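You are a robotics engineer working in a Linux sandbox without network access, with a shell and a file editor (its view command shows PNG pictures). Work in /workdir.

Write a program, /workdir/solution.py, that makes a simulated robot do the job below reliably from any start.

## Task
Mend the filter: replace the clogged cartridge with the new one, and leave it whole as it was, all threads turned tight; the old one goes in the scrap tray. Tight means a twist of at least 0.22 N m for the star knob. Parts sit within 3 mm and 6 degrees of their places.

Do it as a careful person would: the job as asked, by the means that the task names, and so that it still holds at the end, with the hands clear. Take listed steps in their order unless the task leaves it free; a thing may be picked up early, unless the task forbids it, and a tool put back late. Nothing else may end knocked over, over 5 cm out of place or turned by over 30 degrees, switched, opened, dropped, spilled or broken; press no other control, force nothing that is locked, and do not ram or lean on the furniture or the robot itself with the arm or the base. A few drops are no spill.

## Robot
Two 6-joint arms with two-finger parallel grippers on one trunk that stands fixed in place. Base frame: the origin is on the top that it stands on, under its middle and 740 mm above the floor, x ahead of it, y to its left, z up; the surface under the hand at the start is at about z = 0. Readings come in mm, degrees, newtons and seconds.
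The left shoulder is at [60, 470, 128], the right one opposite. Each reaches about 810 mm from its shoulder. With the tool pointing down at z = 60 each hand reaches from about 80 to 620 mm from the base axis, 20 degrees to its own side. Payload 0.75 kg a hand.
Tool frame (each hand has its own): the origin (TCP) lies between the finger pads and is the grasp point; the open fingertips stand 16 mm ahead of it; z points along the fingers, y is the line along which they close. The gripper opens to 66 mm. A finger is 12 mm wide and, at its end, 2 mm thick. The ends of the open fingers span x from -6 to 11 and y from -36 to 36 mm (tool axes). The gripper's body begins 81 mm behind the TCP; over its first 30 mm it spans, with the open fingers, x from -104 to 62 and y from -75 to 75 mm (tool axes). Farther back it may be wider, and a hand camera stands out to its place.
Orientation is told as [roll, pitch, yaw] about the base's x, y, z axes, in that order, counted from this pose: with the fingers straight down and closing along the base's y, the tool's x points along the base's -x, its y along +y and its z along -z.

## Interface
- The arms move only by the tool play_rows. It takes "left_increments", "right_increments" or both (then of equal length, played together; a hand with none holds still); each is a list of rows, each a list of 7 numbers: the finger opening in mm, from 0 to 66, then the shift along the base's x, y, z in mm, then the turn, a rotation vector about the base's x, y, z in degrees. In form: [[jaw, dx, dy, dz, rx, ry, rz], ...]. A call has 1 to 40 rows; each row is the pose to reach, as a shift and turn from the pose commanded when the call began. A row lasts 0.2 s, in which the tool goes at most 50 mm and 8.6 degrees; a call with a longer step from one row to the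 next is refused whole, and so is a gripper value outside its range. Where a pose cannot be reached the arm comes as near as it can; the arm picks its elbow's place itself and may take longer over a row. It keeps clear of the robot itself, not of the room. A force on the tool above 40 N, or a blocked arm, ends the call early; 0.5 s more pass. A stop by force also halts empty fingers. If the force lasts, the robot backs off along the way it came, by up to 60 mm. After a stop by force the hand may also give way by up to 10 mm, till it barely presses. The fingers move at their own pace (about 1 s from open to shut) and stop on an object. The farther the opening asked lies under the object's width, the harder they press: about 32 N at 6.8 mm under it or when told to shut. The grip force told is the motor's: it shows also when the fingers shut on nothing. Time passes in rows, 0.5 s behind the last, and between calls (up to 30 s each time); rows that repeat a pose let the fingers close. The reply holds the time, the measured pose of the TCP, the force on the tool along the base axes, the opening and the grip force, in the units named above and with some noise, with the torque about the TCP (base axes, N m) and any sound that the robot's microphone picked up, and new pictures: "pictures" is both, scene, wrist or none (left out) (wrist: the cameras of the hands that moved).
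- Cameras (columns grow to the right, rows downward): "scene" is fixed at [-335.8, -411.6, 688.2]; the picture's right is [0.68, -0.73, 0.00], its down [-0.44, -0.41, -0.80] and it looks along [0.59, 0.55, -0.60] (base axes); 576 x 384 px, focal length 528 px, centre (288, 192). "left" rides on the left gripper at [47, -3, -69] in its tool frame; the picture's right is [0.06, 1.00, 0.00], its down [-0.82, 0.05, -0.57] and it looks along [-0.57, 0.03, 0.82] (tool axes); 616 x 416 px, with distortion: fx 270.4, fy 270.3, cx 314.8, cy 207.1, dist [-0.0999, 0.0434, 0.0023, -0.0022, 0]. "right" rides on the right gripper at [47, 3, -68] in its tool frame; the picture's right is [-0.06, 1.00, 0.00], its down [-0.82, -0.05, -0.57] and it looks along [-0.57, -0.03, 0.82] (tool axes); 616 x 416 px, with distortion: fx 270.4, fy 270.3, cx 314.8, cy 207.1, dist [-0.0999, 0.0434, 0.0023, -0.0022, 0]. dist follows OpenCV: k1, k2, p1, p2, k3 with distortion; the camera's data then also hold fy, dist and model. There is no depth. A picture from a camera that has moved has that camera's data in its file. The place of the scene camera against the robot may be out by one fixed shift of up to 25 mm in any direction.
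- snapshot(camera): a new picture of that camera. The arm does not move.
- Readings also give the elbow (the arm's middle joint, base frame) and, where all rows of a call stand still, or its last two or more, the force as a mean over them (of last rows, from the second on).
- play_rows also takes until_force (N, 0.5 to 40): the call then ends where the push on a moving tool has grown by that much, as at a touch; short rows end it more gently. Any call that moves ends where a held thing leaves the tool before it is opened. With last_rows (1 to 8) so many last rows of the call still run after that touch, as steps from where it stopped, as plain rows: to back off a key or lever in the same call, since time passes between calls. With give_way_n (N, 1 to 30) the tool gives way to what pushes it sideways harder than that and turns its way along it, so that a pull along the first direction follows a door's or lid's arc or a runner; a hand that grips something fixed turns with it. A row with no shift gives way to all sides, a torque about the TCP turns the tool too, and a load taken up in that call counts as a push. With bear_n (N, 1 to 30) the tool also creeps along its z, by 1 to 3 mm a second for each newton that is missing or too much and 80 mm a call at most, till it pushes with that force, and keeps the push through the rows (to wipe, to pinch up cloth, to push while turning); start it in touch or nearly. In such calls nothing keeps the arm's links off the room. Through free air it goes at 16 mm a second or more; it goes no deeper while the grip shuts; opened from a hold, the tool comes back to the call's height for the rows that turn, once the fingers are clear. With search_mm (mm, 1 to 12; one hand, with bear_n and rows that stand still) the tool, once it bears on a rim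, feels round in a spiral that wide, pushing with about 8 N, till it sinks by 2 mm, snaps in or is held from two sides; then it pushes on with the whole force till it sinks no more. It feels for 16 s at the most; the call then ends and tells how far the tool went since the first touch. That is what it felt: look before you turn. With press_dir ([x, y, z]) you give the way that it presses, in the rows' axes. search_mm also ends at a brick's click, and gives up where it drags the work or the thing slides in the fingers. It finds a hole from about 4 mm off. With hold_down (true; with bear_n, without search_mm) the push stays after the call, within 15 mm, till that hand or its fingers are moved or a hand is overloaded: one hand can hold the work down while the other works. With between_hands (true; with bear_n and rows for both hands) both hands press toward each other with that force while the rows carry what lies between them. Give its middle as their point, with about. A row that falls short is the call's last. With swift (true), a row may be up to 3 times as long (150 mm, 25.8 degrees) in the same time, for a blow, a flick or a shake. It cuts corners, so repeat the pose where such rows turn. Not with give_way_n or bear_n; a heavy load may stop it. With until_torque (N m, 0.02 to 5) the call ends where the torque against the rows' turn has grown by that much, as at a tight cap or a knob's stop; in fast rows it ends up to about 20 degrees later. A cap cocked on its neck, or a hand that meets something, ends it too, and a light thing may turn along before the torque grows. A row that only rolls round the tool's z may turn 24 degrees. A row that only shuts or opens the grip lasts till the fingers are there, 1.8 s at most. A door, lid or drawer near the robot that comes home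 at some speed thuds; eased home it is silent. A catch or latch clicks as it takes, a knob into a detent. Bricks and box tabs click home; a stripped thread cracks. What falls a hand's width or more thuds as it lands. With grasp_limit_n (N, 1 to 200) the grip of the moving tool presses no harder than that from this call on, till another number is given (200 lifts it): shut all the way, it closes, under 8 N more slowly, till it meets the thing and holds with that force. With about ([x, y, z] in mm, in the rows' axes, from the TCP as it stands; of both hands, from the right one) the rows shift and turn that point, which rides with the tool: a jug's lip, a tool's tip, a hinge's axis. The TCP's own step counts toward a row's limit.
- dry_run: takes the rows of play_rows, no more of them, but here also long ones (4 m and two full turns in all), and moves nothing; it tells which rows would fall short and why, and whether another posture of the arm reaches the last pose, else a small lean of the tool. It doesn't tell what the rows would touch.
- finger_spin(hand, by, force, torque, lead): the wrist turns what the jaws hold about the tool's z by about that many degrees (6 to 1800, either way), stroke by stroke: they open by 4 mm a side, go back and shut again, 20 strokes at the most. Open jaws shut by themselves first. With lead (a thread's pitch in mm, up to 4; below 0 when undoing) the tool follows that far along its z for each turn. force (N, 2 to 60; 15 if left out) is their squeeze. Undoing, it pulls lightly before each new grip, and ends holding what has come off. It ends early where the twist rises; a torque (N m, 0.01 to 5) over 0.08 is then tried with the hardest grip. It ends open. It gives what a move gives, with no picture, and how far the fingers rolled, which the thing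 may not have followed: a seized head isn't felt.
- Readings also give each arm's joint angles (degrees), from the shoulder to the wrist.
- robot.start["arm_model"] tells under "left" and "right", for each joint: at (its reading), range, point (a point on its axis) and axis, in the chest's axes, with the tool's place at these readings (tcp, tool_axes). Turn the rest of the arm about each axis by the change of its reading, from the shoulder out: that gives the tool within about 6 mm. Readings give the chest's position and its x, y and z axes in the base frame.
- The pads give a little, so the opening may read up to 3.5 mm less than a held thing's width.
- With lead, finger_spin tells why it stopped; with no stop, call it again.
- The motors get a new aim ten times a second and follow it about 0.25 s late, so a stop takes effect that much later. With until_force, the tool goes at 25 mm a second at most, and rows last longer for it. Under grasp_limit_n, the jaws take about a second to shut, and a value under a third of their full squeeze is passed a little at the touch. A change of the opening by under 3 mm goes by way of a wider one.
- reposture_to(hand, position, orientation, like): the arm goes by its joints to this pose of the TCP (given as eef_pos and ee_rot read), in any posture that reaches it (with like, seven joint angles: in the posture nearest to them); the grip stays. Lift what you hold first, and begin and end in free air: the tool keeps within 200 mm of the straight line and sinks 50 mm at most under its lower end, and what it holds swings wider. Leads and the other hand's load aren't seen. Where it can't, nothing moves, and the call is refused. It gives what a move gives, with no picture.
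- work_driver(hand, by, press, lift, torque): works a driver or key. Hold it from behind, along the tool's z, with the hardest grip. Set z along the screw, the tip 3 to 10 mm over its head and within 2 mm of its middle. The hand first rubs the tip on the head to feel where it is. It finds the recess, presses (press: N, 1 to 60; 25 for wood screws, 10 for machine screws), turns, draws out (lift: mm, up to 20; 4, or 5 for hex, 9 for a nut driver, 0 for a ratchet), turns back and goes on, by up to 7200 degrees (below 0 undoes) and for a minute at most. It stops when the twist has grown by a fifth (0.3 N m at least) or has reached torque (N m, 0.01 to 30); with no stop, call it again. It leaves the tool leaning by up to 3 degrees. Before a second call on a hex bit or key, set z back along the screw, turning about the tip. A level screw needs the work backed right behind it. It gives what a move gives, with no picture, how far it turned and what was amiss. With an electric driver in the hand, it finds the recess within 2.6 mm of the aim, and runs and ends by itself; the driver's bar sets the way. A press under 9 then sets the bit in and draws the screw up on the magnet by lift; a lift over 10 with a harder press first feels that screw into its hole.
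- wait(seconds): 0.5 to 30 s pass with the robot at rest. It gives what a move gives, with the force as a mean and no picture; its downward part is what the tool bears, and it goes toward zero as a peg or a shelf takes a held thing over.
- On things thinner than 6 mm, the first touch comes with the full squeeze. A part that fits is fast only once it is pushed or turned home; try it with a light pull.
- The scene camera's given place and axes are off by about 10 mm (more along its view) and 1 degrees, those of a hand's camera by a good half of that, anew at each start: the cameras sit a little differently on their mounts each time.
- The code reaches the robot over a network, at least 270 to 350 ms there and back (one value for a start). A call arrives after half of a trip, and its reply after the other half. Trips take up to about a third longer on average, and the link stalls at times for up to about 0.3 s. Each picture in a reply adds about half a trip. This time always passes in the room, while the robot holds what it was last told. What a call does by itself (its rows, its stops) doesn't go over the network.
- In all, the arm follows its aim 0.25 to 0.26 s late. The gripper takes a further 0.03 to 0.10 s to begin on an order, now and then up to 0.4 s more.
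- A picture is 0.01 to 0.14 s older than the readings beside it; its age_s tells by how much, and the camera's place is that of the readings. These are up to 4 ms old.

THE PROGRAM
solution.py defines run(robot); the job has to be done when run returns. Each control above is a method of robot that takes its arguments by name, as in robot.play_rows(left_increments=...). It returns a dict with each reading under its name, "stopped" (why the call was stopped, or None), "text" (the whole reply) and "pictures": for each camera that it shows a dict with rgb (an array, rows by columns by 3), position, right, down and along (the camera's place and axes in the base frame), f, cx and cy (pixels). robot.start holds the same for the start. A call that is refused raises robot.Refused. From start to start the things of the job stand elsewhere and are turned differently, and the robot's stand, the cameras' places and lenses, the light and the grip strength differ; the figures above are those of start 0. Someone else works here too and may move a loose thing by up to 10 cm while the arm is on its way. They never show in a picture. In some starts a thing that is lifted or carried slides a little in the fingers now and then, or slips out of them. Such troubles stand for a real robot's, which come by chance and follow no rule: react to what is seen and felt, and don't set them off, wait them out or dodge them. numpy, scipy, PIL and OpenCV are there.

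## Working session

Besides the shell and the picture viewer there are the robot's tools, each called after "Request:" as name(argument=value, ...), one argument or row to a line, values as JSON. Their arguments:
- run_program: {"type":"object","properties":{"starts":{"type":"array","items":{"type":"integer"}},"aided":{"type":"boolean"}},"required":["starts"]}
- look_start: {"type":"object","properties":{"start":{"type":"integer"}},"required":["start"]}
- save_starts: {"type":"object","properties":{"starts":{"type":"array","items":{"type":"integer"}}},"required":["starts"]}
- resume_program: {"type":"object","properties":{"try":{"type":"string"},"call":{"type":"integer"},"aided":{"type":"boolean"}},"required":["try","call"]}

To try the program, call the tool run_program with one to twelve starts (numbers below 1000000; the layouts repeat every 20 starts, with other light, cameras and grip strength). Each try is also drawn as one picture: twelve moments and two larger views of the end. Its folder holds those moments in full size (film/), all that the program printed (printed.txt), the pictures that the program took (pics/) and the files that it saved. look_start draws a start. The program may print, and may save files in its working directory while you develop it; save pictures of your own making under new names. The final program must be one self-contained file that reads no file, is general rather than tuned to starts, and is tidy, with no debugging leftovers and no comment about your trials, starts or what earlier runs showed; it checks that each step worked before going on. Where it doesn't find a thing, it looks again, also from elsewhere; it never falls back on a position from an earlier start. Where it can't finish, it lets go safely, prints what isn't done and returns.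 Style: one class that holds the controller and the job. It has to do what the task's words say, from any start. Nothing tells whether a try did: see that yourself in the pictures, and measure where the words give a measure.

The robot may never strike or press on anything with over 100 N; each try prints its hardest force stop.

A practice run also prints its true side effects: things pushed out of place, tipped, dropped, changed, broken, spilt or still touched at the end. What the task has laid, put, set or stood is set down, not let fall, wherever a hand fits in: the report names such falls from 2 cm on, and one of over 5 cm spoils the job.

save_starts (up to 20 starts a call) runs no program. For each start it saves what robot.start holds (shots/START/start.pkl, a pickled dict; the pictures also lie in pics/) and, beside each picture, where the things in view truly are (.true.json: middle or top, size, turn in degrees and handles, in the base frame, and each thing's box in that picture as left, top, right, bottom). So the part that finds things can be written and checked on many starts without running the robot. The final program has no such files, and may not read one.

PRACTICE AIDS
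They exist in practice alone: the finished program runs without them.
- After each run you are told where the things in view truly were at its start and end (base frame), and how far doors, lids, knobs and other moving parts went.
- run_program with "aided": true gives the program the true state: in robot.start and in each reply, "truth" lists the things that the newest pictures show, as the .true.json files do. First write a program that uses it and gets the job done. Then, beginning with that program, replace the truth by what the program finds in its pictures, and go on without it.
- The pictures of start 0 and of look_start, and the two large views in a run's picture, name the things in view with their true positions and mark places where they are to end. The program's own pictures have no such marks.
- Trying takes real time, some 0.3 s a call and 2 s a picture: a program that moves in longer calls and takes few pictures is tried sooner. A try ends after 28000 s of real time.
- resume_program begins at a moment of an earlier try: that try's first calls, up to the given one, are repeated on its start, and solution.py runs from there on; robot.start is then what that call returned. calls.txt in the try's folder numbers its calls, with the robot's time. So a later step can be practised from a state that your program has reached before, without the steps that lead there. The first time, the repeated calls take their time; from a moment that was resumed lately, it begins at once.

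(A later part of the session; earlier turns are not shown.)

```bash
cd /workdir/dev; sed -n 420,780p main.py
```

```text
            cv2.polylines(view.clear, polygon, True, 0, 9)
        view.slopes = self.slopes(view, 0.8)
        view.red_cast = np.median(((rgb[..., 0] + 1) / (rgb[..., 2] + 1))[view.clear > 0])
        return view

    def scene_view(self):
        picture = self.robot.snapshot(camera="scene")["pictures"]["scene"]
        camera = frame(picture["position"] + self.scene_shift)
        camera[:3, :3] = np.transpose([picture[key] for key in ("right", "down", "along")])
        return self.view_of(picture, camera)

    def hand_view(self, arm, past_load=False):
        """A picture from the hand, with the fingers blanked out, and what they hold if asked."""
        tool, camera = self.corrected(arm, self.joints(arm), arm.errors)
        finger = np.vstack([FINGER.reshape(-1, 3), [[-29, -90, -53], [14, -60, -20]]])
        finger[:, 1] -= self.now[f"{arm.name}_gripper_width"] / 2
        blanks = [moved(tool, finger * [1, side, 1]) for side in (1, -1)]
        if past_load:
            blanks += [moved(tool @ arm.hold, np.insert(section, 2, z, axis=1))
                       for section, bottom, top, _ in arm.held.walls for z in np.linspace(bottom, top, 8)]
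        return self.view_of(self.robot.snapshot(camera=arm.name)["pictures"][arm.name], camera, blanks)

    @staticmethod
    def project(view, points):
        x, y, depth = np.moveaxis(moved(inv(view.camera), points), -1, 0)
        x, y = np.clip([x, y] / np.maximum(depth, 1), -2, 2)
        k1, k2, p1, p2, k3 = view.dist
        r2 = x * x + y * y
        gain = 1 + r2 * (k1 + r2 * (k2 + r2 * k3)) + 2 * (p1 * y + p2 * x)
        return np.stack([x * gain + p2 * r2, y * gain + p1 * r2], -1) * view.focal + view.centre

    @staticmethod
    def sample(image, pixels, *layer):
        column, row = np.moveaxis(np.rint(pixels).astype(int), -1, 0)
        return image[(np.clip(row, 0, image.shape[0] - 1), np.clip(column, 0, image.shape[1] - 1), *layer)]

    @staticmethod
    def outline(thing, eye):
        """The edges that show from the eye, as rows of point (3), direction (3) and look."""
        if hasattr(thing, "edges"):
            return thing.edges
        edges = []
        for section, bottom, top, looks in thing.walls:
            along = np.roll(section, -1, 0) - section
            middle = section + along / 2
            near = ((eye[:2] - middle) * along[:, ::-1]) @ [1, -1] > 0
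            found = [(*point, z, *way, 0, look)
                     for z, look, end_shows in ((bottom, looks[0], eye[2] < bottom), (top, looks[-1], eye[2] > top))
                     for point, way in zip(middle[near != end_shows], along[near != end_shows])]
            found += [(*point, z, 0, 0, 1, looks[0]) for point in section[near != np.roll(near, 1)]
                      for z in np.arange(bottom + 8, top - 8, 5)]
            points, ways, looks = np.hsplit(np.reshape(found, (-1, 7)), [3, 6])
            outward = (np.cross(ways, points - eye) * (points - [0, 0, (bottom + top) / 2])).sum(1)
            edges.append(np.c_[points, ways * np.sign(outward)[:, None], looks])
        edges = np.vstack(edges)
        for radius, bottom, top in thing.solids:
            flat, ray = edges[:, :2], eye - edges[:, :3]
            enter, leave = np.sort((np.array([[bottom], [top]]) - edges[:, 2]) / ray[:, 2], axis=0)
            nearest = np.clip(-(flat * ray[:, :2]).sum(1) / (ray[:, :2] ** 2).sum(1), np.maximum(enter, 0), leave)
            edges = edges[(leave <= 0) | (norm(flat + nearest[:, None] * ray[:, :2], axis=1) > radius)]
        return edges

    def expect(self, view, thing, pose):
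        """The thing's edge points, their looks, their pixels and their outward normals in the picture."""
        pose = pose @ thing.lie
        edges = self.outline(thing, (inv(pose) @ view.camera)[:3, 3])
        pixels = self.project(view, moved(pose, edges[:, :3]))
        ways = self.project(view, moved(pose, edges[:, :3] + edges[:, 3:6] / 1000)) - pixels
        normals = ways[:, ::-1] * [1, -1] / (norm(ways, axis=1)[:, None] + 1e-12)
        return moved(thing.lie, edges[:, :3]), edges[:, 6].astype(int), pixels, normals

    @staticmethod
    def slopes(view, blur):
        """The ways in which the layers fall off, as complex numbers that near 1 in size on a plain edge."""
        down, right = np.gradient(view.layers, axis=(0, 1))
        sharp = -(right + 1j * down)
        fall = ndimage.gaussian_filter(sharp, (blur, blur, 0))
        fall[..., GLINT] = np.sqrt(ndimage.gaussian_filter(sharp[..., GLINT] ** 2, blur + 0.5))
        return fall / (np.abs(fall) + 1.5 / blur) * view.clear[..., None]

    def agreement(self, slopes, looks, pixels, normals):
        """How well the picture bears out these edges, from about 0 to 1."""
        fall = self.sample(slopes, pixels, looks) * (normals @ [1, -1j])
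        support = np.where((looks == EITHER) | (looks == GLINT), np.abs(fall.real), fall.real) - np.abs(fall.imag)
        return support.sum(-1) / np.sqrt((fall != 0).sum(-1) * len(looks) + 1)

    def match(self, view, thing, pose, reach):
        """Pairs the thing's edge points with the edges in the picture within reach pixels of them."""
        points, looks, pixels, normals = self.expect(view, thing, pose)
        steps = np.arange(-reach - 1, reach + 1.1, 0.5)
        columns, rows = np.moveaxis(pixels[:, None] + normals[:, None] * steps[:, None], -1, 0)
        looks = looks[:, None]
        profile = ndimage.map_coordinates(view.layers, np.broadcast_arrays(rows, columns, looks), order=1, mode="nearest")
        fall = profile[:, :-2] - profile[:, 2:]
        fall = np.where(looks == EITHER, np.abs(fall), fall)
        before, here, after, steps = fall[:, :-2], fall[:, 1:-1], fall[:, 2:], steps[2:-2]
        merit = here * ((here >= before) & (here >= after) & (here > 2)) / (1 + 2 * (steps / reach) ** 2)
        offsets = steps + 0.25 * (before - after) / np.minimum(before - 2 * here + after, -1e-6)
        targets = pixels + normals * np.take_along_axis(offsets, merit.argmax(1)[:, None], 1)
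        hit = (merit.max(1) > 0) & (self.sample(view.clear, targets) > 0)
        return points[hit], targets[hit], normals[hit]

    def fit(self, view, thing, guess, leeway=STANDING, reaches=(8, 5, 3, 2), pivot=0):
        """Draws a guess onto the picture's edges; gives the agreement and the pose."""
        def posed(change):
            return guess @ up(pivot) @ frame(*np.split(change * leeway, 2)) @ up(-pivot)

        def misses(change):
            return ((self.project(view, moved(posed(change), points)) - targets) * normals).sum(1)

        drawn = np.zeros(6)
        for reach in reaches:
            points, targets, normals = self.match(view, thing, posed(drawn), reach)
            for _ in range(4):
                miss = misses(drawn)
                slope = np.array([misses(drawn + step) - miss for step in np.eye(6) / 1000]) * 1000
                weighted = slope / (1 + (4 * miss / reach) ** 2) * (2 / reach) ** 2
                drawn -= np.linalg.solve(weighted @ slope.T + np.eye(6), weighted @ miss + drawn)
        return float(self.agreement(view.slopes, *self.expect(view, thing, posed(drawn))[1:])), posed(drawn)

    def best_fit(self, view, thing, guesses, *options, **named):
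        return best(self.fit(view, thing, guess, *options, **named) for guess in guesses)

    def search(self, view, thing, around, reach):
        """The best fit of a thing that stands within reach of a place, at that place's height."""
        step = 4 if thing.symmetry == 180 else 2.5
        slopes = self.slopes(view, max(0.8, 0.5 * step * view.focal[0] / norm((view.camera - around)[:3, 3])))
        tile, leads = grid(20, step), []
        for middle in grid(int(np.ceil(reach / (10 * step))), 20 * step):
            for angle in range(0, thing.symmetry or 1, 10):
                pose = frame(around[:3, 3] + middle) @ spin(angle)
                points, looks, pixels, normals = (each[::len(each) // 60 + 1] for each in self.expect(view, thing, pose))
                if not self.sample(view.clear, pixels).any():
                    break
                scores = self.agreement(slopes, looks, self.project(view, moved(pose, points) + tile[:, None]), normals)
                leads.append((scores.max(), frame(tile[scores.argmax()]) @ pose))
        leads.sort(key=lambda lead: -lead[0])
        leads = [pose for _, pose in leads if self.plausible(view, thing, pose)]
        score, pose = self.best_fit(view, thing, [level(around)] + leads[:8], STANDING, (6, 4, 3, 2))
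        return score * self.plausible(view, thing, pose), pose

    def plausible(self, view, thing, pose):
        """Nothing lies on the table where another thing is, and only the clogged cartridge is brown."""
        if pose[2, 3] < 15 and thing.name not in (BOWL.name, TRAY.name):
            middle = pose @ thing.lie @ up(25)
            if any(apart(middle, place) < other.radius for other, place in self.others(thing) if other is not TRAY):
                return False
        if thing.name not in (NEW.name, OLD.name):
            return True
        inside = self.project(view, moved(pose @ thing.lie, np.insert(ring(18, 16), 2, thing.height, axis=1)))
        red, _, blue = np.median(self.sample(view.rgb, inside), axis=0)
        return bool(red > (1.7 if thing.turn else 1.17) * view.red_cast * blue) == (thing.name == OLD.name)

    @staticmethod
    def stacked(shown, hiding=()):
        """The filter and parts on it as one thing; of the hiding parts, only what they hide counts."""
        return like(
            BOWL,
            walls=[(section, bottom + part.seat, top + part.seat, looks)
                   for part in (BOWL, *shown) for section, bottom, top, looks in part.walls],
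            solids=[(radius, bottom + part.seat, top + part.seat)
                    for part in (BOWL, *shown, *hiding) for radius, bottom, top in part.solids])

    # ---------------------------------------------------------------- calibration

    def calibrate_mount(self, arm):
        """Learns where the camera sits on the hand from its view of the open fingers."""
        edges = np.array([(*(a + (b - a) * share), *(b - a), DARK) for a, b in FINGER
                          for share in np.linspace(0.08, 0.92, 4 + int(norm(b - a) / 4))])
        edges[:, 1] -= self.now[f"{arm.name}_gripper_width"] / 2
        fingers = like(THING, edges=np.vstack([edges, edges * [1, -1, 1, -1, 1, -1, 1]]))
        guesses = [frame(arm.mount[:3, :3] @ (shift + [0, 0, depth]))
                   for shift in grid(3, 6) for depth in range(-24, 25, 8)]
        for _ in range(3):
            view = self.view_of(self.robot.snapshot(camera=arm.name)["pictures"][arm.name], arm.mount)
            pose = self.best_fit(view, fingers, guesses, MOUNTED, (20, 12, 6, 3, 2), arm.mount[2, 3])[1]
            score, pose = self.fit(view, fingers, pose, MOUNTED, pivot=arm.mount[2, 3])
            if score > 0.55:
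                arm.mount = inv(pose) @ arm.mount
                return
            self.roll(arm, 40)
        raise RuntimeError(f"the {arm.name} camera does not show the fingers")

    def sight_filter(self, view):
        """Fits the closed filter in a view whose camera may be out by some degrees."""
        place = self.where[BOWL.name]
        knob = self.search(view, KNOB, place @ up(KNOB.seat), 100)[1]
        middle = KNOB.seat + 23
        guesses = [frame(knob[:3, 3] + [0, 0, 23], tilt) @ spin(bearing(place[:, 0])) @ up(-middle) for tilt in grid(3, 4)]
        return self.best_fit(view, self.stacked([COVER, KNOB]), guesses, LOOSE, (14, 10, 6, 3, 2), middle)

    def learn_errors(self, arm, sightings):
        """Fits the arm's errors and the filter's place to the sightings; gives each one's misfit."""
        def place(values):
            return frame((*values[13:15], 0)) @ spin(values[15])

        def misfits(values):
            gaps = [inv(place(values) @ up(140)) @ self.corrected(arm, joints, values[:13])[1] @ seen @ up(140)
                    for joints, seen in sightings]
            return np.array([np.r_[gap[:3, 3] / 0.3, turn_of(gap) / 0.15] for gap in gaps])

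        known = self.where[BOWL.name]
        values = np.r_[arm.errors, known[:2, 3], bearing(known[:, 0])]
        values = least_squares(lambda values: np.r_[misfits(values).ravel(), values[:13] / ARM_ERRORS], values).x
        arm.errors, self.where[BOWL.name] = values[:13], place(values)
        return norm(misfits(values), axis=1)

    def calibrate(self, arm, tour):
        """Learns the arm's errors from views of the closed filter."""
        for attempt in range(3):
            sightings = []
            for back, height, lean, roll in tour:
                self.travel(arm, self.lookout(arm, self.where[BOWL.name], back, height, lean, roll + 15 * attempt))
                view = self.hand_view(arm)
                score, pose = self.sight_filter(view)
                if score > FOUND:
                    sightings.append((self.joints(arm), inv(view.camera) @ pose))
                    if self.learn_errors(arm, sightings).max() > 6:
                        sightings = sightings[-1:]
                        self.learn_errors(arm, sightings)
                elif not sightings:
                    break
            if len(sightings) >= max(3, len(tour) - 1):
                return
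        raise RuntimeError(f"the {arm.name} camera does not make out the filter")

    # ---------------------------------------------------------------- finding things

    def others(self, *things):
        """The things besides these whose places are known, with those places."""
        names = self.where.keys() - {thing.name for thing in things}
        return [(thing, self.where[thing.name]) for thing in THINGS if thing.name in names]

    def lookout(self, arm, place, back, height, lean=0, roll=0):
        """A pose of the tool so far before a place and so high above the table."""
        distance = apart(place, arm.base)
        ahead = np.clip(distance - back, 170, 505 - max(0, height - 205) / 2) - distance
        pose = self.facing(arm, at_height(place, 0)) @ frame((ahead, 0, height))
        pose[:2, 3] = np.clip(pose[:2, 3], 125 - WORKSPACE, WORKSPACE - 125)
        return pose @ tip(-lean) @ spin(roll) @ DOWN

    def make_out(self, view, shapes, around, reach):
        """The best fit among a thing's shapes on the table: its score, its pose and the shape."""
        finds = []
        for shape in shapes:
            if shape.symmetry < 360 or best(finds)[0] < 0.62:
                score, pose = self.search(view, shape, at_height(around, 0), reach)
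                finds.append((score - shape.doubt, pose, shape))
        return best(finds)

    def leads(self, arm, shapes):
        """Places at which to look for a thing, the likeliest first."""
        side = frame((190, 260 * arm.side, 0))
        known = self.where.get(shapes[0].name)
        if known is not None:
            yield known
        score, pose, _ = self.make_out(self.scene_view(), shapes[:1], side, 230 if shapes[0] is TRAY else 400)
        if score > FOUND:
            yield pose
        places = [arm.base @ spin(-arm.side * angle) @ frame((radius, 0, 0))
                  for radius, angles in ((230, (-40, 10, 60)), (380, (-15, 30, 70)), (520, (25, 50, 70)))
                  for angle in angles]
        yield from sorted(places, key=lambda place: apart(place, side if known is None else known))

    def find(self, arm, thing, *more):
        """Looks for a thing on the table till it shows where it was just seen; gives its shape and the view."""
        shapes = [thing, *more, *(shape for shape in VARIANTS if shape.name == thing.name)]
        near = (60, 300) if thing is TRAY else (20, 205) if thing.name == BOWL.name else (45, 205)
        for count, place in enumerate(self.leads(arm, shapes)):
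            afar = count > 0
            for _ in range(4):
                self.travel(arm, self.lookout(arm, place, *((60, 300) if afar else near)))
                view = self.hand_view(arm)
                score, pose, shape = self.make_out(view, shapes, place, 200 if afar else 120)
                if score < FOUND:
                    break
                self.where[thing.name] = pose
                if apart(pose, place) < 12 and not afar:
                    return shape, view
                afar, place = afar and apart(pose, place) > 20, pose
        raise LookupError(f"the {thing.name} is not to be found")

    def locate_rod(self, view, parts):
        """Refines the filter's place by its plate and rim, which are one piece with the rod."""
        score, pose = self.fit(view, self.stacked([], parts), level(self.where[BOWL.name]), STEADY, (4, 3, 2), ROD)
        self.where[BOWL.name] = level(pose @ up(ROD)) @ up(-ROD)
        return score

    def in_filter(self, arm, part):
        """Looks whether the part sits on the filter's rod."""
        with_part = self.stacked(part.over, [part]) if part is KNOB else self.stacked([*part.over, part])
        _, view = self.find(arm, with_part, self.stacked(part.over))
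        seat = self.where[BOWL.name] @ up(part.seat + THREAD / 2 * (part is KNOB))
        score, pose = self.search(view, part, seat, 10)
        there = score > FOUND and apart(pose, seat) < 4 and abs((pose - seat)[2, 3]) < (7 if part is KNOB else 3)
        if there:
            self.where[part.name] = pose
        self.locate_rod(view, part.over + [part] * bool(there))
        return there

    def map_clutter(self, arm):
        """Notes where the table before the arm is neither bare nor taken by a thing of the job."""
        cells = grid(121, 8) + arm.base[:3, 3] + [250, 0, 0]
        busy = np.zeros(len(cells), bool)
        for inward in (40, 0):
            self.rest(arm, inward)
            view = self.hand_view(arm)
            edges = np.abs(self.slopes(view, 2)[..., LIGHT]) > 0.75
            density = ndimage.uniform_filter(edges.astype(float), 19) * view.clear
            busy |= self.sample(density, self.project(view, cells)) > 0.3
        for thing, place in self.others():
            busy &= norm(cells[:, :2] - place[:2, 3], axis=1) > thing.radius + 30 + 0.4 * thing.height
        arm.clutter = cKDTree(cells[busy & (cells[:, 0] > 150), :2])

    def room(self, arm, part, points):
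        """How much room there is for the part round these points."""
        room = np.minimum(arm.clutter.query(points[:, :2])[0], 150)
        for thing, place in self.others(part):
            keep_off = thing.radius + 0.55 * thing.height
            room = np.minimum(room, 2 * (norm(points[:, :2] - place[:2, 3], axis=1) - keep_off))
        return room

    def free_spot(self, arm, *distances):
        """The roomiest place for the held part; at these distances from the arm's base, room counts too."""
        def merit(spot):
            line = [(distance - apart(spot, arm.base), 0, 0) for distance in distances]
            return self.room(arm, arm.held, moved(spot, np.array([(0, 0, 0), *line]))).min() - 0.1 * abs(spot[1, 3])

        if arm.held.name in (KNOB.name, COVER.name) and not self.near_filter(NEW):
            score, pose = self.search(self.scene_view(), NEW, at_height(self.where[NEW.name], 0), 125)
            if score > 0.5:
                self.where[NEW.name] = pose
        return max((arm.base @ spin(-arm.side * inward) @ frame((radius, 0, 0))
                    for inward in range(-9, 50, 3) for radius in range(215, 290, 10)), key=merit)

    def near_filter(self, part):
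        return apart(self.where[part.name], self.where[BOWL.name]) < 60

    # ---------------------------------------------------------------- handling parts

    def grasp_for(self, arm, part):
        """The tool's pose on the part, leaning as little as lifting it over the rod allows."""
        for lean in (0,) if part is KNOB else range(0, 45, 5):
            grasp = leaning(part, lean)
            if self.easy(arm, self.facing(arm, self.where[BOWL.name]) @ frame((6, 0, CLEAR)) @ grasp):
                return grasp
        raise LookupError(f"the filter is out of the {arm.name} hand's reach")

    def grip_pose(self, arm, part, roll):
        """The part's pose with its x turned from the arm's direction by roll, as nearly as its shape allows."""
        place = self.where[part.name]
        pose = self.facing(arm, place) @ spin(roll)
        if part.symmetry:
            off = bearing((inv(pose) @ place)[:, 0])
            pose = pose @ spin(off - part.symmetry * round(off / part.symmetry))
        return pose

    def look_again(self, arm, part):
        score, pose = self.search(self.hand_view(arm), part, self.where[part.name], 10)
        if score < FOUND or apart(pose, self.where[part.name]) > 8:
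            raise RuntimeError("it is not where it was")
```

```bash
cd /workdir/dev; sed -n 780,1117p main.py
```

```text
            raise RuntimeError("it is not where it was")
        self.where[part.name] = pose

    def approach(self, arm, part, roll, grasp):
        """Brings the open fingers down round the part."""
        arm.jaw = OPEN
        self.travel(arm, up(part.height - part.grip + FINGERTIP + 15) @ self.grip_pose(arm, part, roll) @ grasp)
        self.look_again(arm, part)
        goal = self.grip_pose(arm, part, roll) @ grasp
        self.align(arm, at_height(goal, self.pose(arm)[2, 3]), within=2)
        self.go(arm, goal, pace=8)

    def close_on(self, arm, part, roll, grasp):
        """Centres the open fingers on the part and shuts them."""
        self.look_again(arm, part)
        pose = self.grip_pose(arm, part, roll)
        self.align(arm, pose @ grasp, within=1.2)
        self.set_jaws(arm, 0)
        self.check_width(arm, part)
        arm.hold = inv(self.pose(arm)) @ pose

    def has(self, arm, part):
        return -6 < self.now[f"{arm.name}_gripper_width"] - part.width < 3

    def check_width(self, arm, part):
        if not self.has(arm, part):
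            raise RuntimeError("it is not between the fingers")

    def check_hold(self, arm):
        """Measures how the held part sits in the fingers, and gives its pose."""
        part, tool = arm.held, self.pose(arm)
        view, pivot = self.hand_view(arm), part.grip - PAD
        score, pose = self.fit(view, part, tool @ arm.hold, HELD, pivot=pivot)
        if score < 0.6:
            slides = [tool @ arm.hold @ frame((across, 0, pivot - down)) @ tip(angle) @ up(-pivot)
                      for across in (0, -5, 5) for down in (0, -5, 5, 10) for angle in (0, -12, 12, -25, 25)]
            other = self.best_fit(view, part, slides, HELD, pivot=pivot)
            if other[0] > score + 0.06:
                score, pose = other
        if score < FOUND:
            raise RuntimeError("it sits badly in the fingers")
        arm.hold = inv(tool) @ pose
        return pose

    def carrying(self, arm, place):
        """The tool's pose that has the held part upright at this place."""
        return self.upright(arm, place, inv(arm.hold)) @ inv(arm.hold)

    def take(self, arm, part, roll, grasp):
        self.approach(arm, part, roll, grasp)
        self.close_on(arm, part, roll, grasp)
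        arm.held = part

    def take_upright(self, arm, part):
        """Takes a standing part in the grasp in which it goes over the rod, if there is room for that."""
        grasp = self.grasp_for(arm, part)
        for roll in ROLLS:
            if self.has_way(arm, self.grip_pose(arm, part, roll) @ grasp, part):
                self.take(arm, part, roll, grasp)
                return True
        return False

    def set_right(self, arm, part):
        """Brings a part that lies awkwardly to a free place, tipped toward upright or turned ready for that."""
        def room(grasp):
            hand = np.vstack([BODY, [0, 0, -250]])
            return min(60, self.room(arm, part, moved(place @ grasp, hand)).min())

        place = self.grip_pose(arm, part, 0)
        grasps = [(rank * 30 + abs(side), lean, leaning(part, lean, side) @ spin(flip))
                  for (rank, lean), side, flip in product(enumerate(part.leans), (0, 15, -15), (0, 180))]
        for _, lean, grasp in sorted(grasps, key=lambda each: each[0] - room(each[2])):
            if self.has_way(arm, place @ grasp, part):
                break
        else:
            raise LookupError(f"the {part.name} lies where the {arm.name} hand cannot take it")
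        self.take(arm, part, 0, grasp)
        self.lift(arm)
        spot = self.free_spot(arm, 200, 290, 380)
        near, far = (spot @ frame((distance - apart(spot, arm.base), 0, 0)) for distance in (200, 295))
        self.carry(arm, far)
        if part.turn and lean == SLANT:
            grasp = up(part.stand) @ tip(part.turn) @ up(PAD - part.grip) @ grasp
        for angle in (20, -20, 180) if lean != SLANT else (0, 180):
            place = (near if (spin(angle) @ grasp)[0, 2] < -0.5 else far) @ spin(angle)
            if self.easy(arm, place @ grasp):
                break
        self.go(arm, up(LOW) @ place @ grasp)
        self.lower(arm, place @ grasp, 25)
        self.where[part.name] = place
        self.let_go(arm, part)

    def pick_up(self, arm, part):
        """Takes the part from the filter or from the table, and lifts it clear."""
        if not (self.near_filter(part) and self.in_filter(arm, part)):
            for _ in range(7):
                shape, _ = self.find(arm, part)
                if shape is part and self.take_upright(arm, part):
                    break
                self.set_right(arm, shape)
        elif part is KNOB:
            self.unscrew(arm)
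        else:
            self.take_upright(arm, part)
        if not arm.held:
            raise LookupError(f"the {arm.name} hand gets no hold of the {part.name}")
        self.lift(arm)
        self.check_hold(arm)

    def headroom(self, arm, place):
        """The height at which the held part clears what stands round this place."""
        if apart(place, self.where[BOWL.name]) < 140 or arm.clutter.query(place[:2, 3])[0] < arm.held.radius + 15:
            return CLEAR
        return max([LOW] + [part.height + 20 for part in (NEW, COVER)
                            if part.name != arm.held.name and apart(place, self.where[part.name]) < 110])

    def lift(self, arm):
        pose = self.pose(arm) @ arm.hold
        height = max(pose[2, 3], self.headroom(arm, pose))
        self.go(arm, at_height(pose, height) @ inv(arm.hold), pace=8 if height >= CLEAR else 15)

    def carry(self, arm, place):
        """Takes the held part to above a place, as low as the things on the way allow."""
        start = self.pose(arm) @ arm.hold
        way = [frame(point) for point in np.linspace(start[:3, 3], place[:3, 3], 40)]
        for height, (*stretch,) in groupby(way, lambda station: self.headroom(arm, station)):
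            for station in (stretch[0], stretch[-1]):
                goal = self.carrying(arm, at_height(station, height))
                if height == CLEAR and self.easy(arm, up(10) @ goal):
                    goal = up(10) @ goal
                if norm((goal - self.pose(arm))[:3, 3]) > 4:
                    self.go(arm, goal)

    def lower(self, arm, goal, height):
        """Lowers the tool in steps from so far above the goal till the held part bears; gives how high that is."""
        for offset in np.r_[np.arange(2, height, 7)[::-1], -3, -6, -9]:
            self.go(arm, up(offset) @ goal, pace=5)
            short = self.pose(arm)[2, 3] - goal[2, 3] - offset
            if short > 4 or offset < 0 and (short > 2 or self.now[f"{arm.name}_contact_force"][2] > 7):
                break
        return offset + short

    def set_down(self, arm, place, above):
        """Lowers the held part till it stands at this place, lets go and draws back."""
        self.go(arm, self.carrying(arm, up(above) @ place), pace=10)
        part, height = arm.held, (self.check_hold(arm) - place)[2, 3]
        if abs(self.lower(arm, self.carrying(arm, place), height)) > 5 and abs((self.check_hold(arm) - place)[2, 3]) > 5:
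            raise RuntimeError("it does not come down where it should")
        self.where[part.name] = place
        self.let_go(arm, part)

    def let_go(self, arm, part):
        self.ease(arm)
        arm.held = None
        self.set_jaws(arm, min(OPEN, part.width + 20))
        self.go(arm, up(40) @ self.pose(arm), pace=12)
        self.set_jaws(arm, OPEN)

    def slip_over_rod(self, arm):
        """Touches the rod with the held part, each time where its hole is then likeliest, till it goes on."""
        part, rod = arm.held, self.where[BOWL.name]
        offsets = grid(49, 0.25)
        odds = (1 + norm(offsets, axis=1) ** 2) ** -2
        for _ in range(10):
            likeliest = offsets[ndimage.gaussian_filter(odds.reshape(49, 49), 2.5).argmax()]
            goal = self.carrying(arm, frame(likeliest) @ rod @ up(part.catch + 5))
            self.go(arm, goal, pace=8)
            self.align(arm, goal, within=0.5)
            self.go(arm, up(-11) @ goal, pace=5)
            foot = (self.check_hold(arm) - rod)[:3, 3]
            if foot[2] < part.catch - 3.3:
                if norm(foot[:2]) > 5:
                    break
                return frame((*foot[:2] / 2, 0)) @ rod
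            odds *= 1 - 0.85 * np.exp(-(norm((offsets - foot)[:, :2], axis=1) / part.play) ** 2)
        raise RuntimeError("it does not go over the rod")

    # ---------------------------------------------------------------- the knob's thread

    def regrip(self, arm, turned):
        self.set_jaws(arm, KNOB.width + 18)
        self.roll(arm, -turned)

    def knob_rise(self):
        """How far the knob, as last seen, stands above its seat."""
        return (self.where[KNOB.name] - self.where[BOWL.name])[2, 3] - KNOB.seat

    def twist(self, arm):
        return self.now[f"{arm.name}_wrist_torque"][2]

    def unscrew(self, arm):
        """Turns the knob off its thread and ends holding it."""
        self.approach(arm, KNOB, -STROKE / 2, leaning(KNOB, 0))
        strokes_at_top = 0
        for _ in range(18):
            self.close_on(arm, KNOB, -STROKE / 2, leaning(KNOB, 0))
            self.roll(arm, STROKE)
            strokes_at_top += self.knob_rise() > THREAD - 1.8
            if strokes_at_top >= 2:
                start = self.pose(arm)
                self.go(arm, up(5) @ start, pace=3)
                if (self.pose(arm) - start)[2, 3] > 2 and self.now[f"{arm.name}_contact_force"][2] > -10:
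                    arm.held = KNOB
                    return
                self.ease(arm)
            self.regrip(arm, STROKE)
        raise RuntimeError("it does not come off its thread")

    def tighten(self, arm):
        """Runs the knob down its thread, the last of the way in short steps, till it is tight."""
        self.approach(arm, KNOB, STROKE / 2, leaning(KNOB, 0))
        for _ in range(18):
            self.close_on(arm, KNOB, STROKE / 2, leaning(KNOB, 0))
            self.go(arm, up(-2) @ self.pose(arm))
            step = STROKE if self.knob_rise() > 1.8 else 12
            for _ in range(STROKE // step):
                self.roll(arm, -step, until_torque=TIGHT)
                if self.twist(arm) > TIGHT:
                    self.now = self.robot.wait(seconds=1)
                if self.twist(arm) > TIGHT:
                    self.let_go(arm, KNOB)
                    return
            self.regrip(arm, -STROKE)
        raise RuntimeError("it does not get tight")

    # ---------------------------------------------------------------- the job

    def park(self, arm, part):
        self.pick_up(arm, part)
        spot = self.free_spot(arm)
        self.carry(arm, spot)
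        self.set_down(arm, spot, above=24)

    def scrap(self, arm, part):
        self.find(arm, TRAY)
        tray = self.where[TRAY.name]
        self.pick_up(arm, part)
        self.carry(arm, tray)
        self.set_down(arm, at_height(level(tray), TRAY.floor), above=44)
        self.find(arm, part)
        self.find(arm, TRAY)
        if np.any(np.abs((inv(self.where[TRAY.name]) @ self.where[part.name])[:2, 3]) > [70, 55]):
            raise RuntimeError("it is not in the tray")

    def install(self, arm, part):
        if not self.in_filter(arm, part):
            self.pick_up(arm, part)
            self.carry(arm, self.where[BOWL.name])
            self.check_hold(arm)
            if self.locate_rod(self.hand_view(arm, past_load=True), part.over) < FOUND / 2:
                raise RuntimeError("the filter is not where it was")
            self.set_down(arm, self.slip_over_rod(arm) @ up(part.seat + THREAD * (part is KNOB)), above=12 * (part is not KNOB))
            if not self.in_filter(arm, part):
                raise RuntimeError("it does not sit in its place")
        if part is KNOB:
            self.tighten(arm)
            if not self.in_filter(arm, KNOB) or self.knob_rise() > 2:
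                self.pick_up(arm, KNOB)
                raise RuntimeError("it jams before it is down")

    def recover(self, arm):
        """Gets the hand empty and up, putting down whatever it still holds."""
        part, arm.held = arm.held, None
        self.ease(arm)
        if part:
            self.where[part.name] = self.pose(arm)
            if self.has(arm, part):
                arm.held = part
                self.lift(arm)
                spot = self.where[part.name] = self.free_spot(arm)
                self.carry(arm, spot)
                self.lower(arm, self.carrying(arm, spot), LOW)
                self.let_go(arm, part)
        self.set_jaws(arm, OPEN)
        self.go(arm, at_height(self.pose(arm), max(self.pose(arm)[2, 3], 205)), pace=12)
        self.settle(arm)

    def persist(self, step, arm, part):
        """Tries a step till it works, with the other arm if this one cannot get at the part."""
        other, = (each for each in self.arms if each is not arm)
        changes = 0
        for attempt in range(12):
            try:
                if attempt:
                    self.recover(arm)
                self.rest(other)
                return step(arm, part)
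            except (RuntimeError, self.robot.Refused) as trouble:
                print(f"{part.name}: {trouble}")
            except LookupError:
                arm, other, changes = other, arm, changes + 1
                if changes > 2:
                    raise
        raise LookupError(f"the {part.name} went wrong time and again")

    def survey(self):
        """Finds the things and calibrates the arms; gives the arm by the new cartridge, then the other."""
        views = [self.scene_view()]
        for arm in self.arms:
            self.settle(arm)
            self.rest(arm)
            self.calibrate_mount(arm)
        views.append(self.scene_view())
        for thing in (self.stacked([COVER, KNOB]), NEW):
            self.where[thing.name] = best(self.search(view, thing, frame((200, 0, 0)), 400 if thing is NEW else 240)
                                          for view in views)[1]
        seen = self.where[BOWL.name]
        fitter, helper = sorted(self.arms, key=lambda arm: apart(arm.base, self.where[NEW.name]))
        for arm, tour, thing in ((helper, TOUR[:3], TRAY), (fitter, TOUR, NEW)):
            self.calibrate(arm, tour)
            self.scene_shift = (self.where[BOWL.name] - seen)[:3, 3]
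            self.find(arm, thing)
            self.map_clutter(arm)
        self.where.update({part.name: self.where[BOWL.name] for part in (OLD, COVER, KNOB)})
        return fitter, helper

    def run(self):
        to_do = ["take off the knob", "take off the cover", "put the clogged cartridge in the tray",
                 "fit the new cartridge", "refit the cover", "tighten the knob"]
        try:
            fitter, helper = self.survey()
            for step, arm, part in ((self.park, fitter, KNOB), (self.park, fitter, COVER), (self.scrap, helper, OLD),
                                    (self.install, fitter, NEW), (self.install, fitter, COVER),
                                    (self.install, fitter, KNOB)):
                self.persist(step, arm, part)
                print("Done:", to_do.pop(0))
        except (RuntimeError, LookupError, self.robot.Refused) as trouble:
            print(f"Stopped: {trouble}. Not done: {', '.join(to_do)}.")
        for arm in self.arms:
            try:
                self.recover(arm)
                self.rest(arm)
            except (RuntimeError, LookupError, self.robot.Refused) as trouble:
                print(f"The {arm.name} hand is not clear: {trouble}.")


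def run(robot):
    FilterRepair(robot).run()
```

```bash
cd /workdir/dev; cat wrap.py; echo ------; cat drop2.py; echo ------; cat mk.sh f.sh s2.sh ed.py; echo -----; cat ov.py; cat mv.py
```

```text
import pickle, time, traceback, copy
np.set_printoptions(precision=1, suppress=True, linewidth=200)
OUTF = open("out.txt", "w")


def strip(o):
    o = dict(o)
    o["pictures"] = {c: {**p, "rgb": cv2.imencode(".png", p["rgb"])[1]} for c, p in (o.get("pictures") or {}).items()}
    return o


class Tap:
    def __init__(s, robot):
        s.r, s.start, s.Refused = robot, robot.start, robot.Refused
        s.log, s.clock, s.truth = [("start", {}, strip(robot.start))], 0, {}

    def __getattr__(s, name):
        def call(**kw):
            try:
                o = getattr(s.r, name)(**kw)
            except s.Refused as e:
                print("REFUSED", name, e, file=OUTF, flush=True)
                raise
            s.log.append((name, kw, strip(o)))
            s.clock = o.get("clock", s.clock)
            if o.get("stopped") or o.get("heard"):
                print(f"   !! #{len(s.log) - 1} stopped={o.get('stopped')} heard={o.get('heard')}", file=OUTF, flush=True)
            if o.get("pictures"):
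                s.truth = {t["name"]: t for t in o.get("truth") or []}
            return o
        return call


TRUE = {"filter": "oil filter bowl", "knob": "star knob", "tray": "scrap tray", "cover": "filter cover"}


def short(x):
    if callable(x):
        return "fn"
    if isinstance(x, SimpleNamespace):
        return getattr(x, "name", "view")
    if isinstance(x, np.ndarray) and x.shape == (4, 4):
        z = x[:3, 2] * np.sign(x[2, 2])
        return f"{x[:3, 3]}t{np.degrees(z[:2])}b{bearing(x[:, 0]):.0f}"
    if isinstance(x, (tuple, list)):
        return "(" + ",".join(short(y) for y in x[:6]) + ")"
    if isinstance(x, (float, np.floating)):
        return f"{x:.2f}"
    return str(x)


class Dev(FilterRepair):
    depth = 0
    fits = []
    states = []

    def say(self, text):
        print(f"#{len(self.robot.log) - 1:4d} {self.robot.clock:5.0f}s " + "  " * self.depth + text, file=OUTF, flush=True)

    def view_of(self, picture, camera, blanks=()):
        view = super().view_of(picture, camera, blanks)
        view.meta = (len(self.robot.log) - 1, camera, blanks)
        return view

    def feel(self, arm):
        n = self.now
        return (f"{short(self.pose(arm))} F{np.array(n[arm.name + '_contact_force'])} Tz {n[arm.name + '_wrist_torque'][2]:.2f}"
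                f" w {n[arm.name + '_gripper_width']:.1f}")


def traced(name, enter):
    def method(self, *a, **k):
        args = ",".join(short(x) for x in a if short(x) != "view" and not (name in ("best_fit", "learn_errors") and isinstance(x, list)))
        if name == "persist":
            Dev.states.append((len(self.robot.log) - 1, copy.deepcopy({k: v for k, v in vars(self).items() if k not in ("robot", "now")})))
        if enter:
            self.say(f"{name}({args})")
        self.depth += 1
        try:
            r = getattr(FilterRepair, name)(self, *a, **k)
        except Exception as e:
            self.depth -= 1
            self.say(f"{name} RAISED {type(e).__name__} {e}")
            raise
        self.depth -= 1
        if not enter:
            extra = ""
            if name in ("search", "check_hold", "locate_rod"):
                thing = a[1] if name == "search" else a[0].held if name == "check_hold" else BOWL
                t = self.robot.truth.get(TRUE.get(thing.name, thing.name))
                if name == "locate_rod":
                    extra = " " + short(self.where["filter"])
                if t:
                    extra += f"  TRUE {np.array(t.get('centre', t.get('top')))}"
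                if name == "check_hold":
                    extra += f" sc {self.last_score:.2f} hold {short(a[0].hold)} F{np.array(self.now[a[0].name + '_contact_force'])}"
            elif a and hasattr(a[0], "axes") and r is None:
                r = self.feel(a[0])
            self.say(f"{name}({args}) -> {short(r)}{extra}")
        if name in ("search", "best_fit"):
            self.last_score = r[0]
        if name == "search":
            Dev.fits.append((name, a[0].meta, a[1:], k, r, self.robot.truth))
        return r
    setattr(Dev, name, method)


def logged_fit(self, view, thing, guess, *a, **k):
    r = FilterRepair.fit(self, view, thing, guess, *a, **k)
    if traceback.extract_stack(limit=2)[0].name != "<genexpr>":
        self.last_score = r[0]
        Dev.fits.append(("fit", view.meta, (thing, guess, *a), k, r, self.robot.truth))
    return r


def logged_best(self, view, thing, guesses, *a, **k):
    r = FilterRepair.best_fit(self, view, thing, guesses, *a, **k)
    if traceback.extract_stack(limit=2)[0].name != "search":
        self.last_score = r[0]
        Dev.fits.append(("best_fit", view.meta, (thing, guesses, *a), k, r, self.robot.truth))
    return r


Dev.fit, Dev.best_fit = logged_fit, logged_best
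LEAVES = "search check_hold locate_rod learn_errors go align roll set_jaws ease free_spot nudge has_way".split()
ENTER = "survey calibrate map_clutter find in_filter approach pick_up set_down let_go slip_over_rod unscrew tighten park scrap install recover persist set_right take lower".split()
for name_ in LEAVES + ENTER:
    if hasattr(FilterRepair, name_):
        traced(name_, name_ not in LEAVES)


def run(robot):
    tap = Tap(robot)
    try:
        Dev(tap).run()
    except Exception:
        traceback.print_exc(file=OUTF)
        print(traceback.format_exc()[-900:])
    finally:
        OUTF.flush()
        print("clock", tap.clock, "calls", len(tap.log), "cpu", round(time.process_time()))
        pickle.dump(dict(log=tap.log, fits=Dev.fits, states=Dev.states), open("dev.pkl", "wb"))
------


PLAN = {0: [("knob", 60, 50), ("new cartridge", 25, 45)], 1: [("cover", 30, 65), ("clogged cartridge", 25, 45)],
        2: [("knob", 100, 20), ("cover", 30, -62)], 3: [("knob", 45, 65), ("clogged cartridge", 30, -40), ("new cartridge", 30, -40)]}


def carry(self, arm, place):
    if not hasattr(self, "plan"):
        self.rng = np.random.default_rng(int(abs(self.robot.start["left_joint angles"][0]) * 1000 + abs(arm.errors[0]) * 1e5))
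        self.plan = {n: (h, t) for n, h, t in PLAN[int(self.rng.integers(4))]}
    if arm.held.name in self.plan and not arm.held.turn:
        h, t = self.plan.pop(arm.held.name)
        spot = self.free_spot(arm, 200, 290, 380)
        spot = spot @ frame((280 - apart(spot, arm.base), 0, 0))
        FilterRepair.carry(self, arm, spot)
        g = arm.held.grip
        for k in range(50):
            goal = up(h + g) @ spot @ spin(self.rng.uniform(-60, 60)) @ tip(-t * (1 - k / 200)) @ leaning(arm.held, 0) @ up(g)
            if self.has_way(arm, goal, arm.held):
                break
        self.go(arm, goal)
        print("DROP", arm.held.name, h, t)
        self.set_jaws(arm, OPEN)
    FilterRepair.carry(self, arm, place)


Dev.carry = carry
Dev.tighten = lambda self, arm: None
Dev.knob_rise_ = FilterRepair.knob_rise
_inst = Dev.install
def install(self, arm, part):
    if part is KNOB:
        self.knob_rise = lambda: 0
    _inst(self, arm, part)
Dev.install = install
------
cat /workdir/dev/main.py /workdir/dev/wrap.py > /workdir/solution.py && cd /tmp && python -c "
import sys; sys.path.insert(0,'/workdir'); sys.dont_write_bytecode=True; import solution"
f () 
{ 
    n=$(grep -n "RAISED" ../runs/0$1_start$2/out.txt | head -1 | cut -d: -f1);
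    tail -n +$((n+${4:-0})) ../runs/0$1_start$2/out.txt | grep -v "nudge\|park RAISED\|pick_up RAISED\|take RAISED\|set_right RAISED" | sed 's/\(go\|align\)(\([a-z]*\),\(\[[^]]*\]\)[^>]*>/\1 \3/; s/(right,\?/(/; s/(left,\?/(/; s/ Tz [-0-9.]*\( w .*\)/\1/; s/  */ /g' | cut -c1-175 | head -$3
}
g () 
{ 
    f $1 $2 ${4:-900} | grep -v "^# [0-9]* [0-9]*s \(go \[\|set_jaws([1-9]\|ease\|align\|take\|approach(\|pick_up\|park(\|find(\)" | sed 's/search(\([a-z]*\)[a-z ]*,.*,\([0-9]*\)) ->/s \1 \2/; s/t\[[^]]*\]\(b[-0-9]*\))/\1)/' | head -$3
}
sh show.sh $1 $2 $3 $4 "rest\(|persist|set_jaws|close_on|find\(|nudge|${5:-XXXX}" | sed 's/\(go\|align\)(\([a-z]*\),\(\[[^]]*\]\)[^>]*>/\1 \3/; s/(right,\?/(/; s/(left,\?/(/; s/b-\?[0-9]\+//g; s/ Tz [-0-9.]*\( w .*\)/\1/' | cut -c1-170 | head -${N:-70}
def sub(*pairs,path='/workdir/dev/main.py'):
    s=open(path).read()
    for a,b in zip(pairs[::2],pairs[1::2]):
        assert s.count(a)==1,(s.count(a),a)
        s=s.replace(a,b)
    open(path,'w').write(s)
def method(name,text,path='/workdir/dev/main.py'):
    import re
    s=open(path).read()
    m=re.search(r'(    @staticmethod\n)?    def %s\(.*?\n(?=\n    (def |@|# ---)|\n\n\S|\Z)'%name,s,re.S); assert m,name
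    open(path,'w').write(s[:m.start()]+text.lstrip('\n')+s[m.end()+(0 if text else 1):])
-----
import sys,glob,pickle,importlib
from main import *
from util import sheet
from PIL import Image
np.set_printoptions(precision=1,suppress=True,linewidth=200)
class Run:
    def __init__(s,run,st='*'):
        s.d=glob.glob(f'/workdir/runs/{run:03d}_start{st}')[0]; D=pickle.load(open(s.d+'/dev.pkl','rb'))
        s.log,s.fits,s.states=D['log'],D['fits'],D['states']
        s.j=FilterRepair(SimpleNamespace(start=s.log[0][2]))
    def pic(s,n):
        c,p=list(s.log[n][2]['pictures'].items())[0]; p=dict(p); p['rgb']=cv2.imdecode(p['rgb'],1); return p
    def view(s,meta):
        if isinstance(meta,int): meta=[f[1] for f in s.fits if f[1][0]==meta][-1]
        p=s.pic(meta[0]); v=s.j.view_of(p,*meta[1:]); v.rgb=p['rgb']; return v
    def at(s,n): return [f for f in s.fits if f[1][0]==n]
COL=[(255,255,0),(0,255,255),(0,255,0),(255,0,255),(255,128,0)]
def overlay(j,v,items,sc=1,crop=None,gamma=0.8):
    im=(255*(v.rgb/255.)**gamma).astype(np.uint8); im[v.clear==0]=im[v.clear==0]*0.7+np.array([0,0,70])
    im=cv2.resize(im,None,fx=sc,fy=sc,interpolation=cv2.INTER_CUBIC)
    for th,pose in items:
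        _,looks,px,_=j.expect(v,th,pose)
        for l,u in zip(looks,px): cv2.circle(im,tuple(np.round(((u+.5)*sc-.5)*16).astype(int)),int(12*sc**.5),COL[l],-1,cv2.LINE_AA,4)
    if crop: im=im[crop[1]*sc:crop[3]*sc,crop[0]*sc:crop[2]*sc]
    return np.ascontiguousarray(im[::-1,::-1] if v.rgb.shape[0]==416 else im)
if __name__=='__main__':
    ims=[];L=[]; import os; os.system('rm -f /tmp/a.png')
    for spec in sys.argv[1:]:
        run,st,ns=spec.split(':'); R=Run(int(run),st)
        for n in map(int,ns.split(',')):
            while not R.log[n][2]['pictures']: n+=1
            F=R.at(n)
            if F: ims.append(overlay(R.j,R.view(n),[(f[2][0],f[4][1]) for f in F])); L.append(f'{st}#{n} '+' '.join(f'{f[2][0].name[:5]} {f[4][0]:.2f}' for f in F))
            else:
                im=R.pic(n)['rgb']; ims.append(np.ascontiguousarray(im[::-1,::-1] if im.shape[0]==416 else im)); L.append(f'{st}#{n}')
    sheet(ims,'/tmp/a.png',min(len(ims),2 if len(ims)==4 else 3),L)
from ov import *
import re
for d in sorted(glob.glob(f'/workdir/runs/{int(sys.argv[1]):03d}_start*')):
    st=d.split('start')[1]; R=Run(int(sys.argv[1]),st); ph={}
    for l in open(d+'/out.txt'):
        m=re.match(r'#\s*(\d+)\s+\d+s\s+(unscrew|tighten|park|scrap|install)\(\w+,?(\w*)',l)
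        if m: ph[int(m[1])]=m[2][:4]+m[3][:3]
    out=[];last={}
    for i,(n,k,o) in enumerate(R.log):
        for t in (o.get('truth') or []) if o['pictures'] else []:
            nm=t['name']
            if nm in('oil filter bowl','scrap tray','oil filter leaflet') or nm in('star knob','filter cover','new cartridge') and t['foot_top_z'][0]<1:
                c=np.r_[t['centre'][:2],t['yaw']]
                if nm in last and np.abs(c-last[nm]).max()>(0.5 if 'bowl' in nm else 4): out.append(f"#{i}{ph[max([x for x in ph if x<i] or [min(ph)])]}:{'' if 'bowl' in nm else nm}{(c-last[nm]).astype(int).tolist()}".replace(', ',','))
                last[nm]=c
    print(st,' '.join(out)[:700])
```

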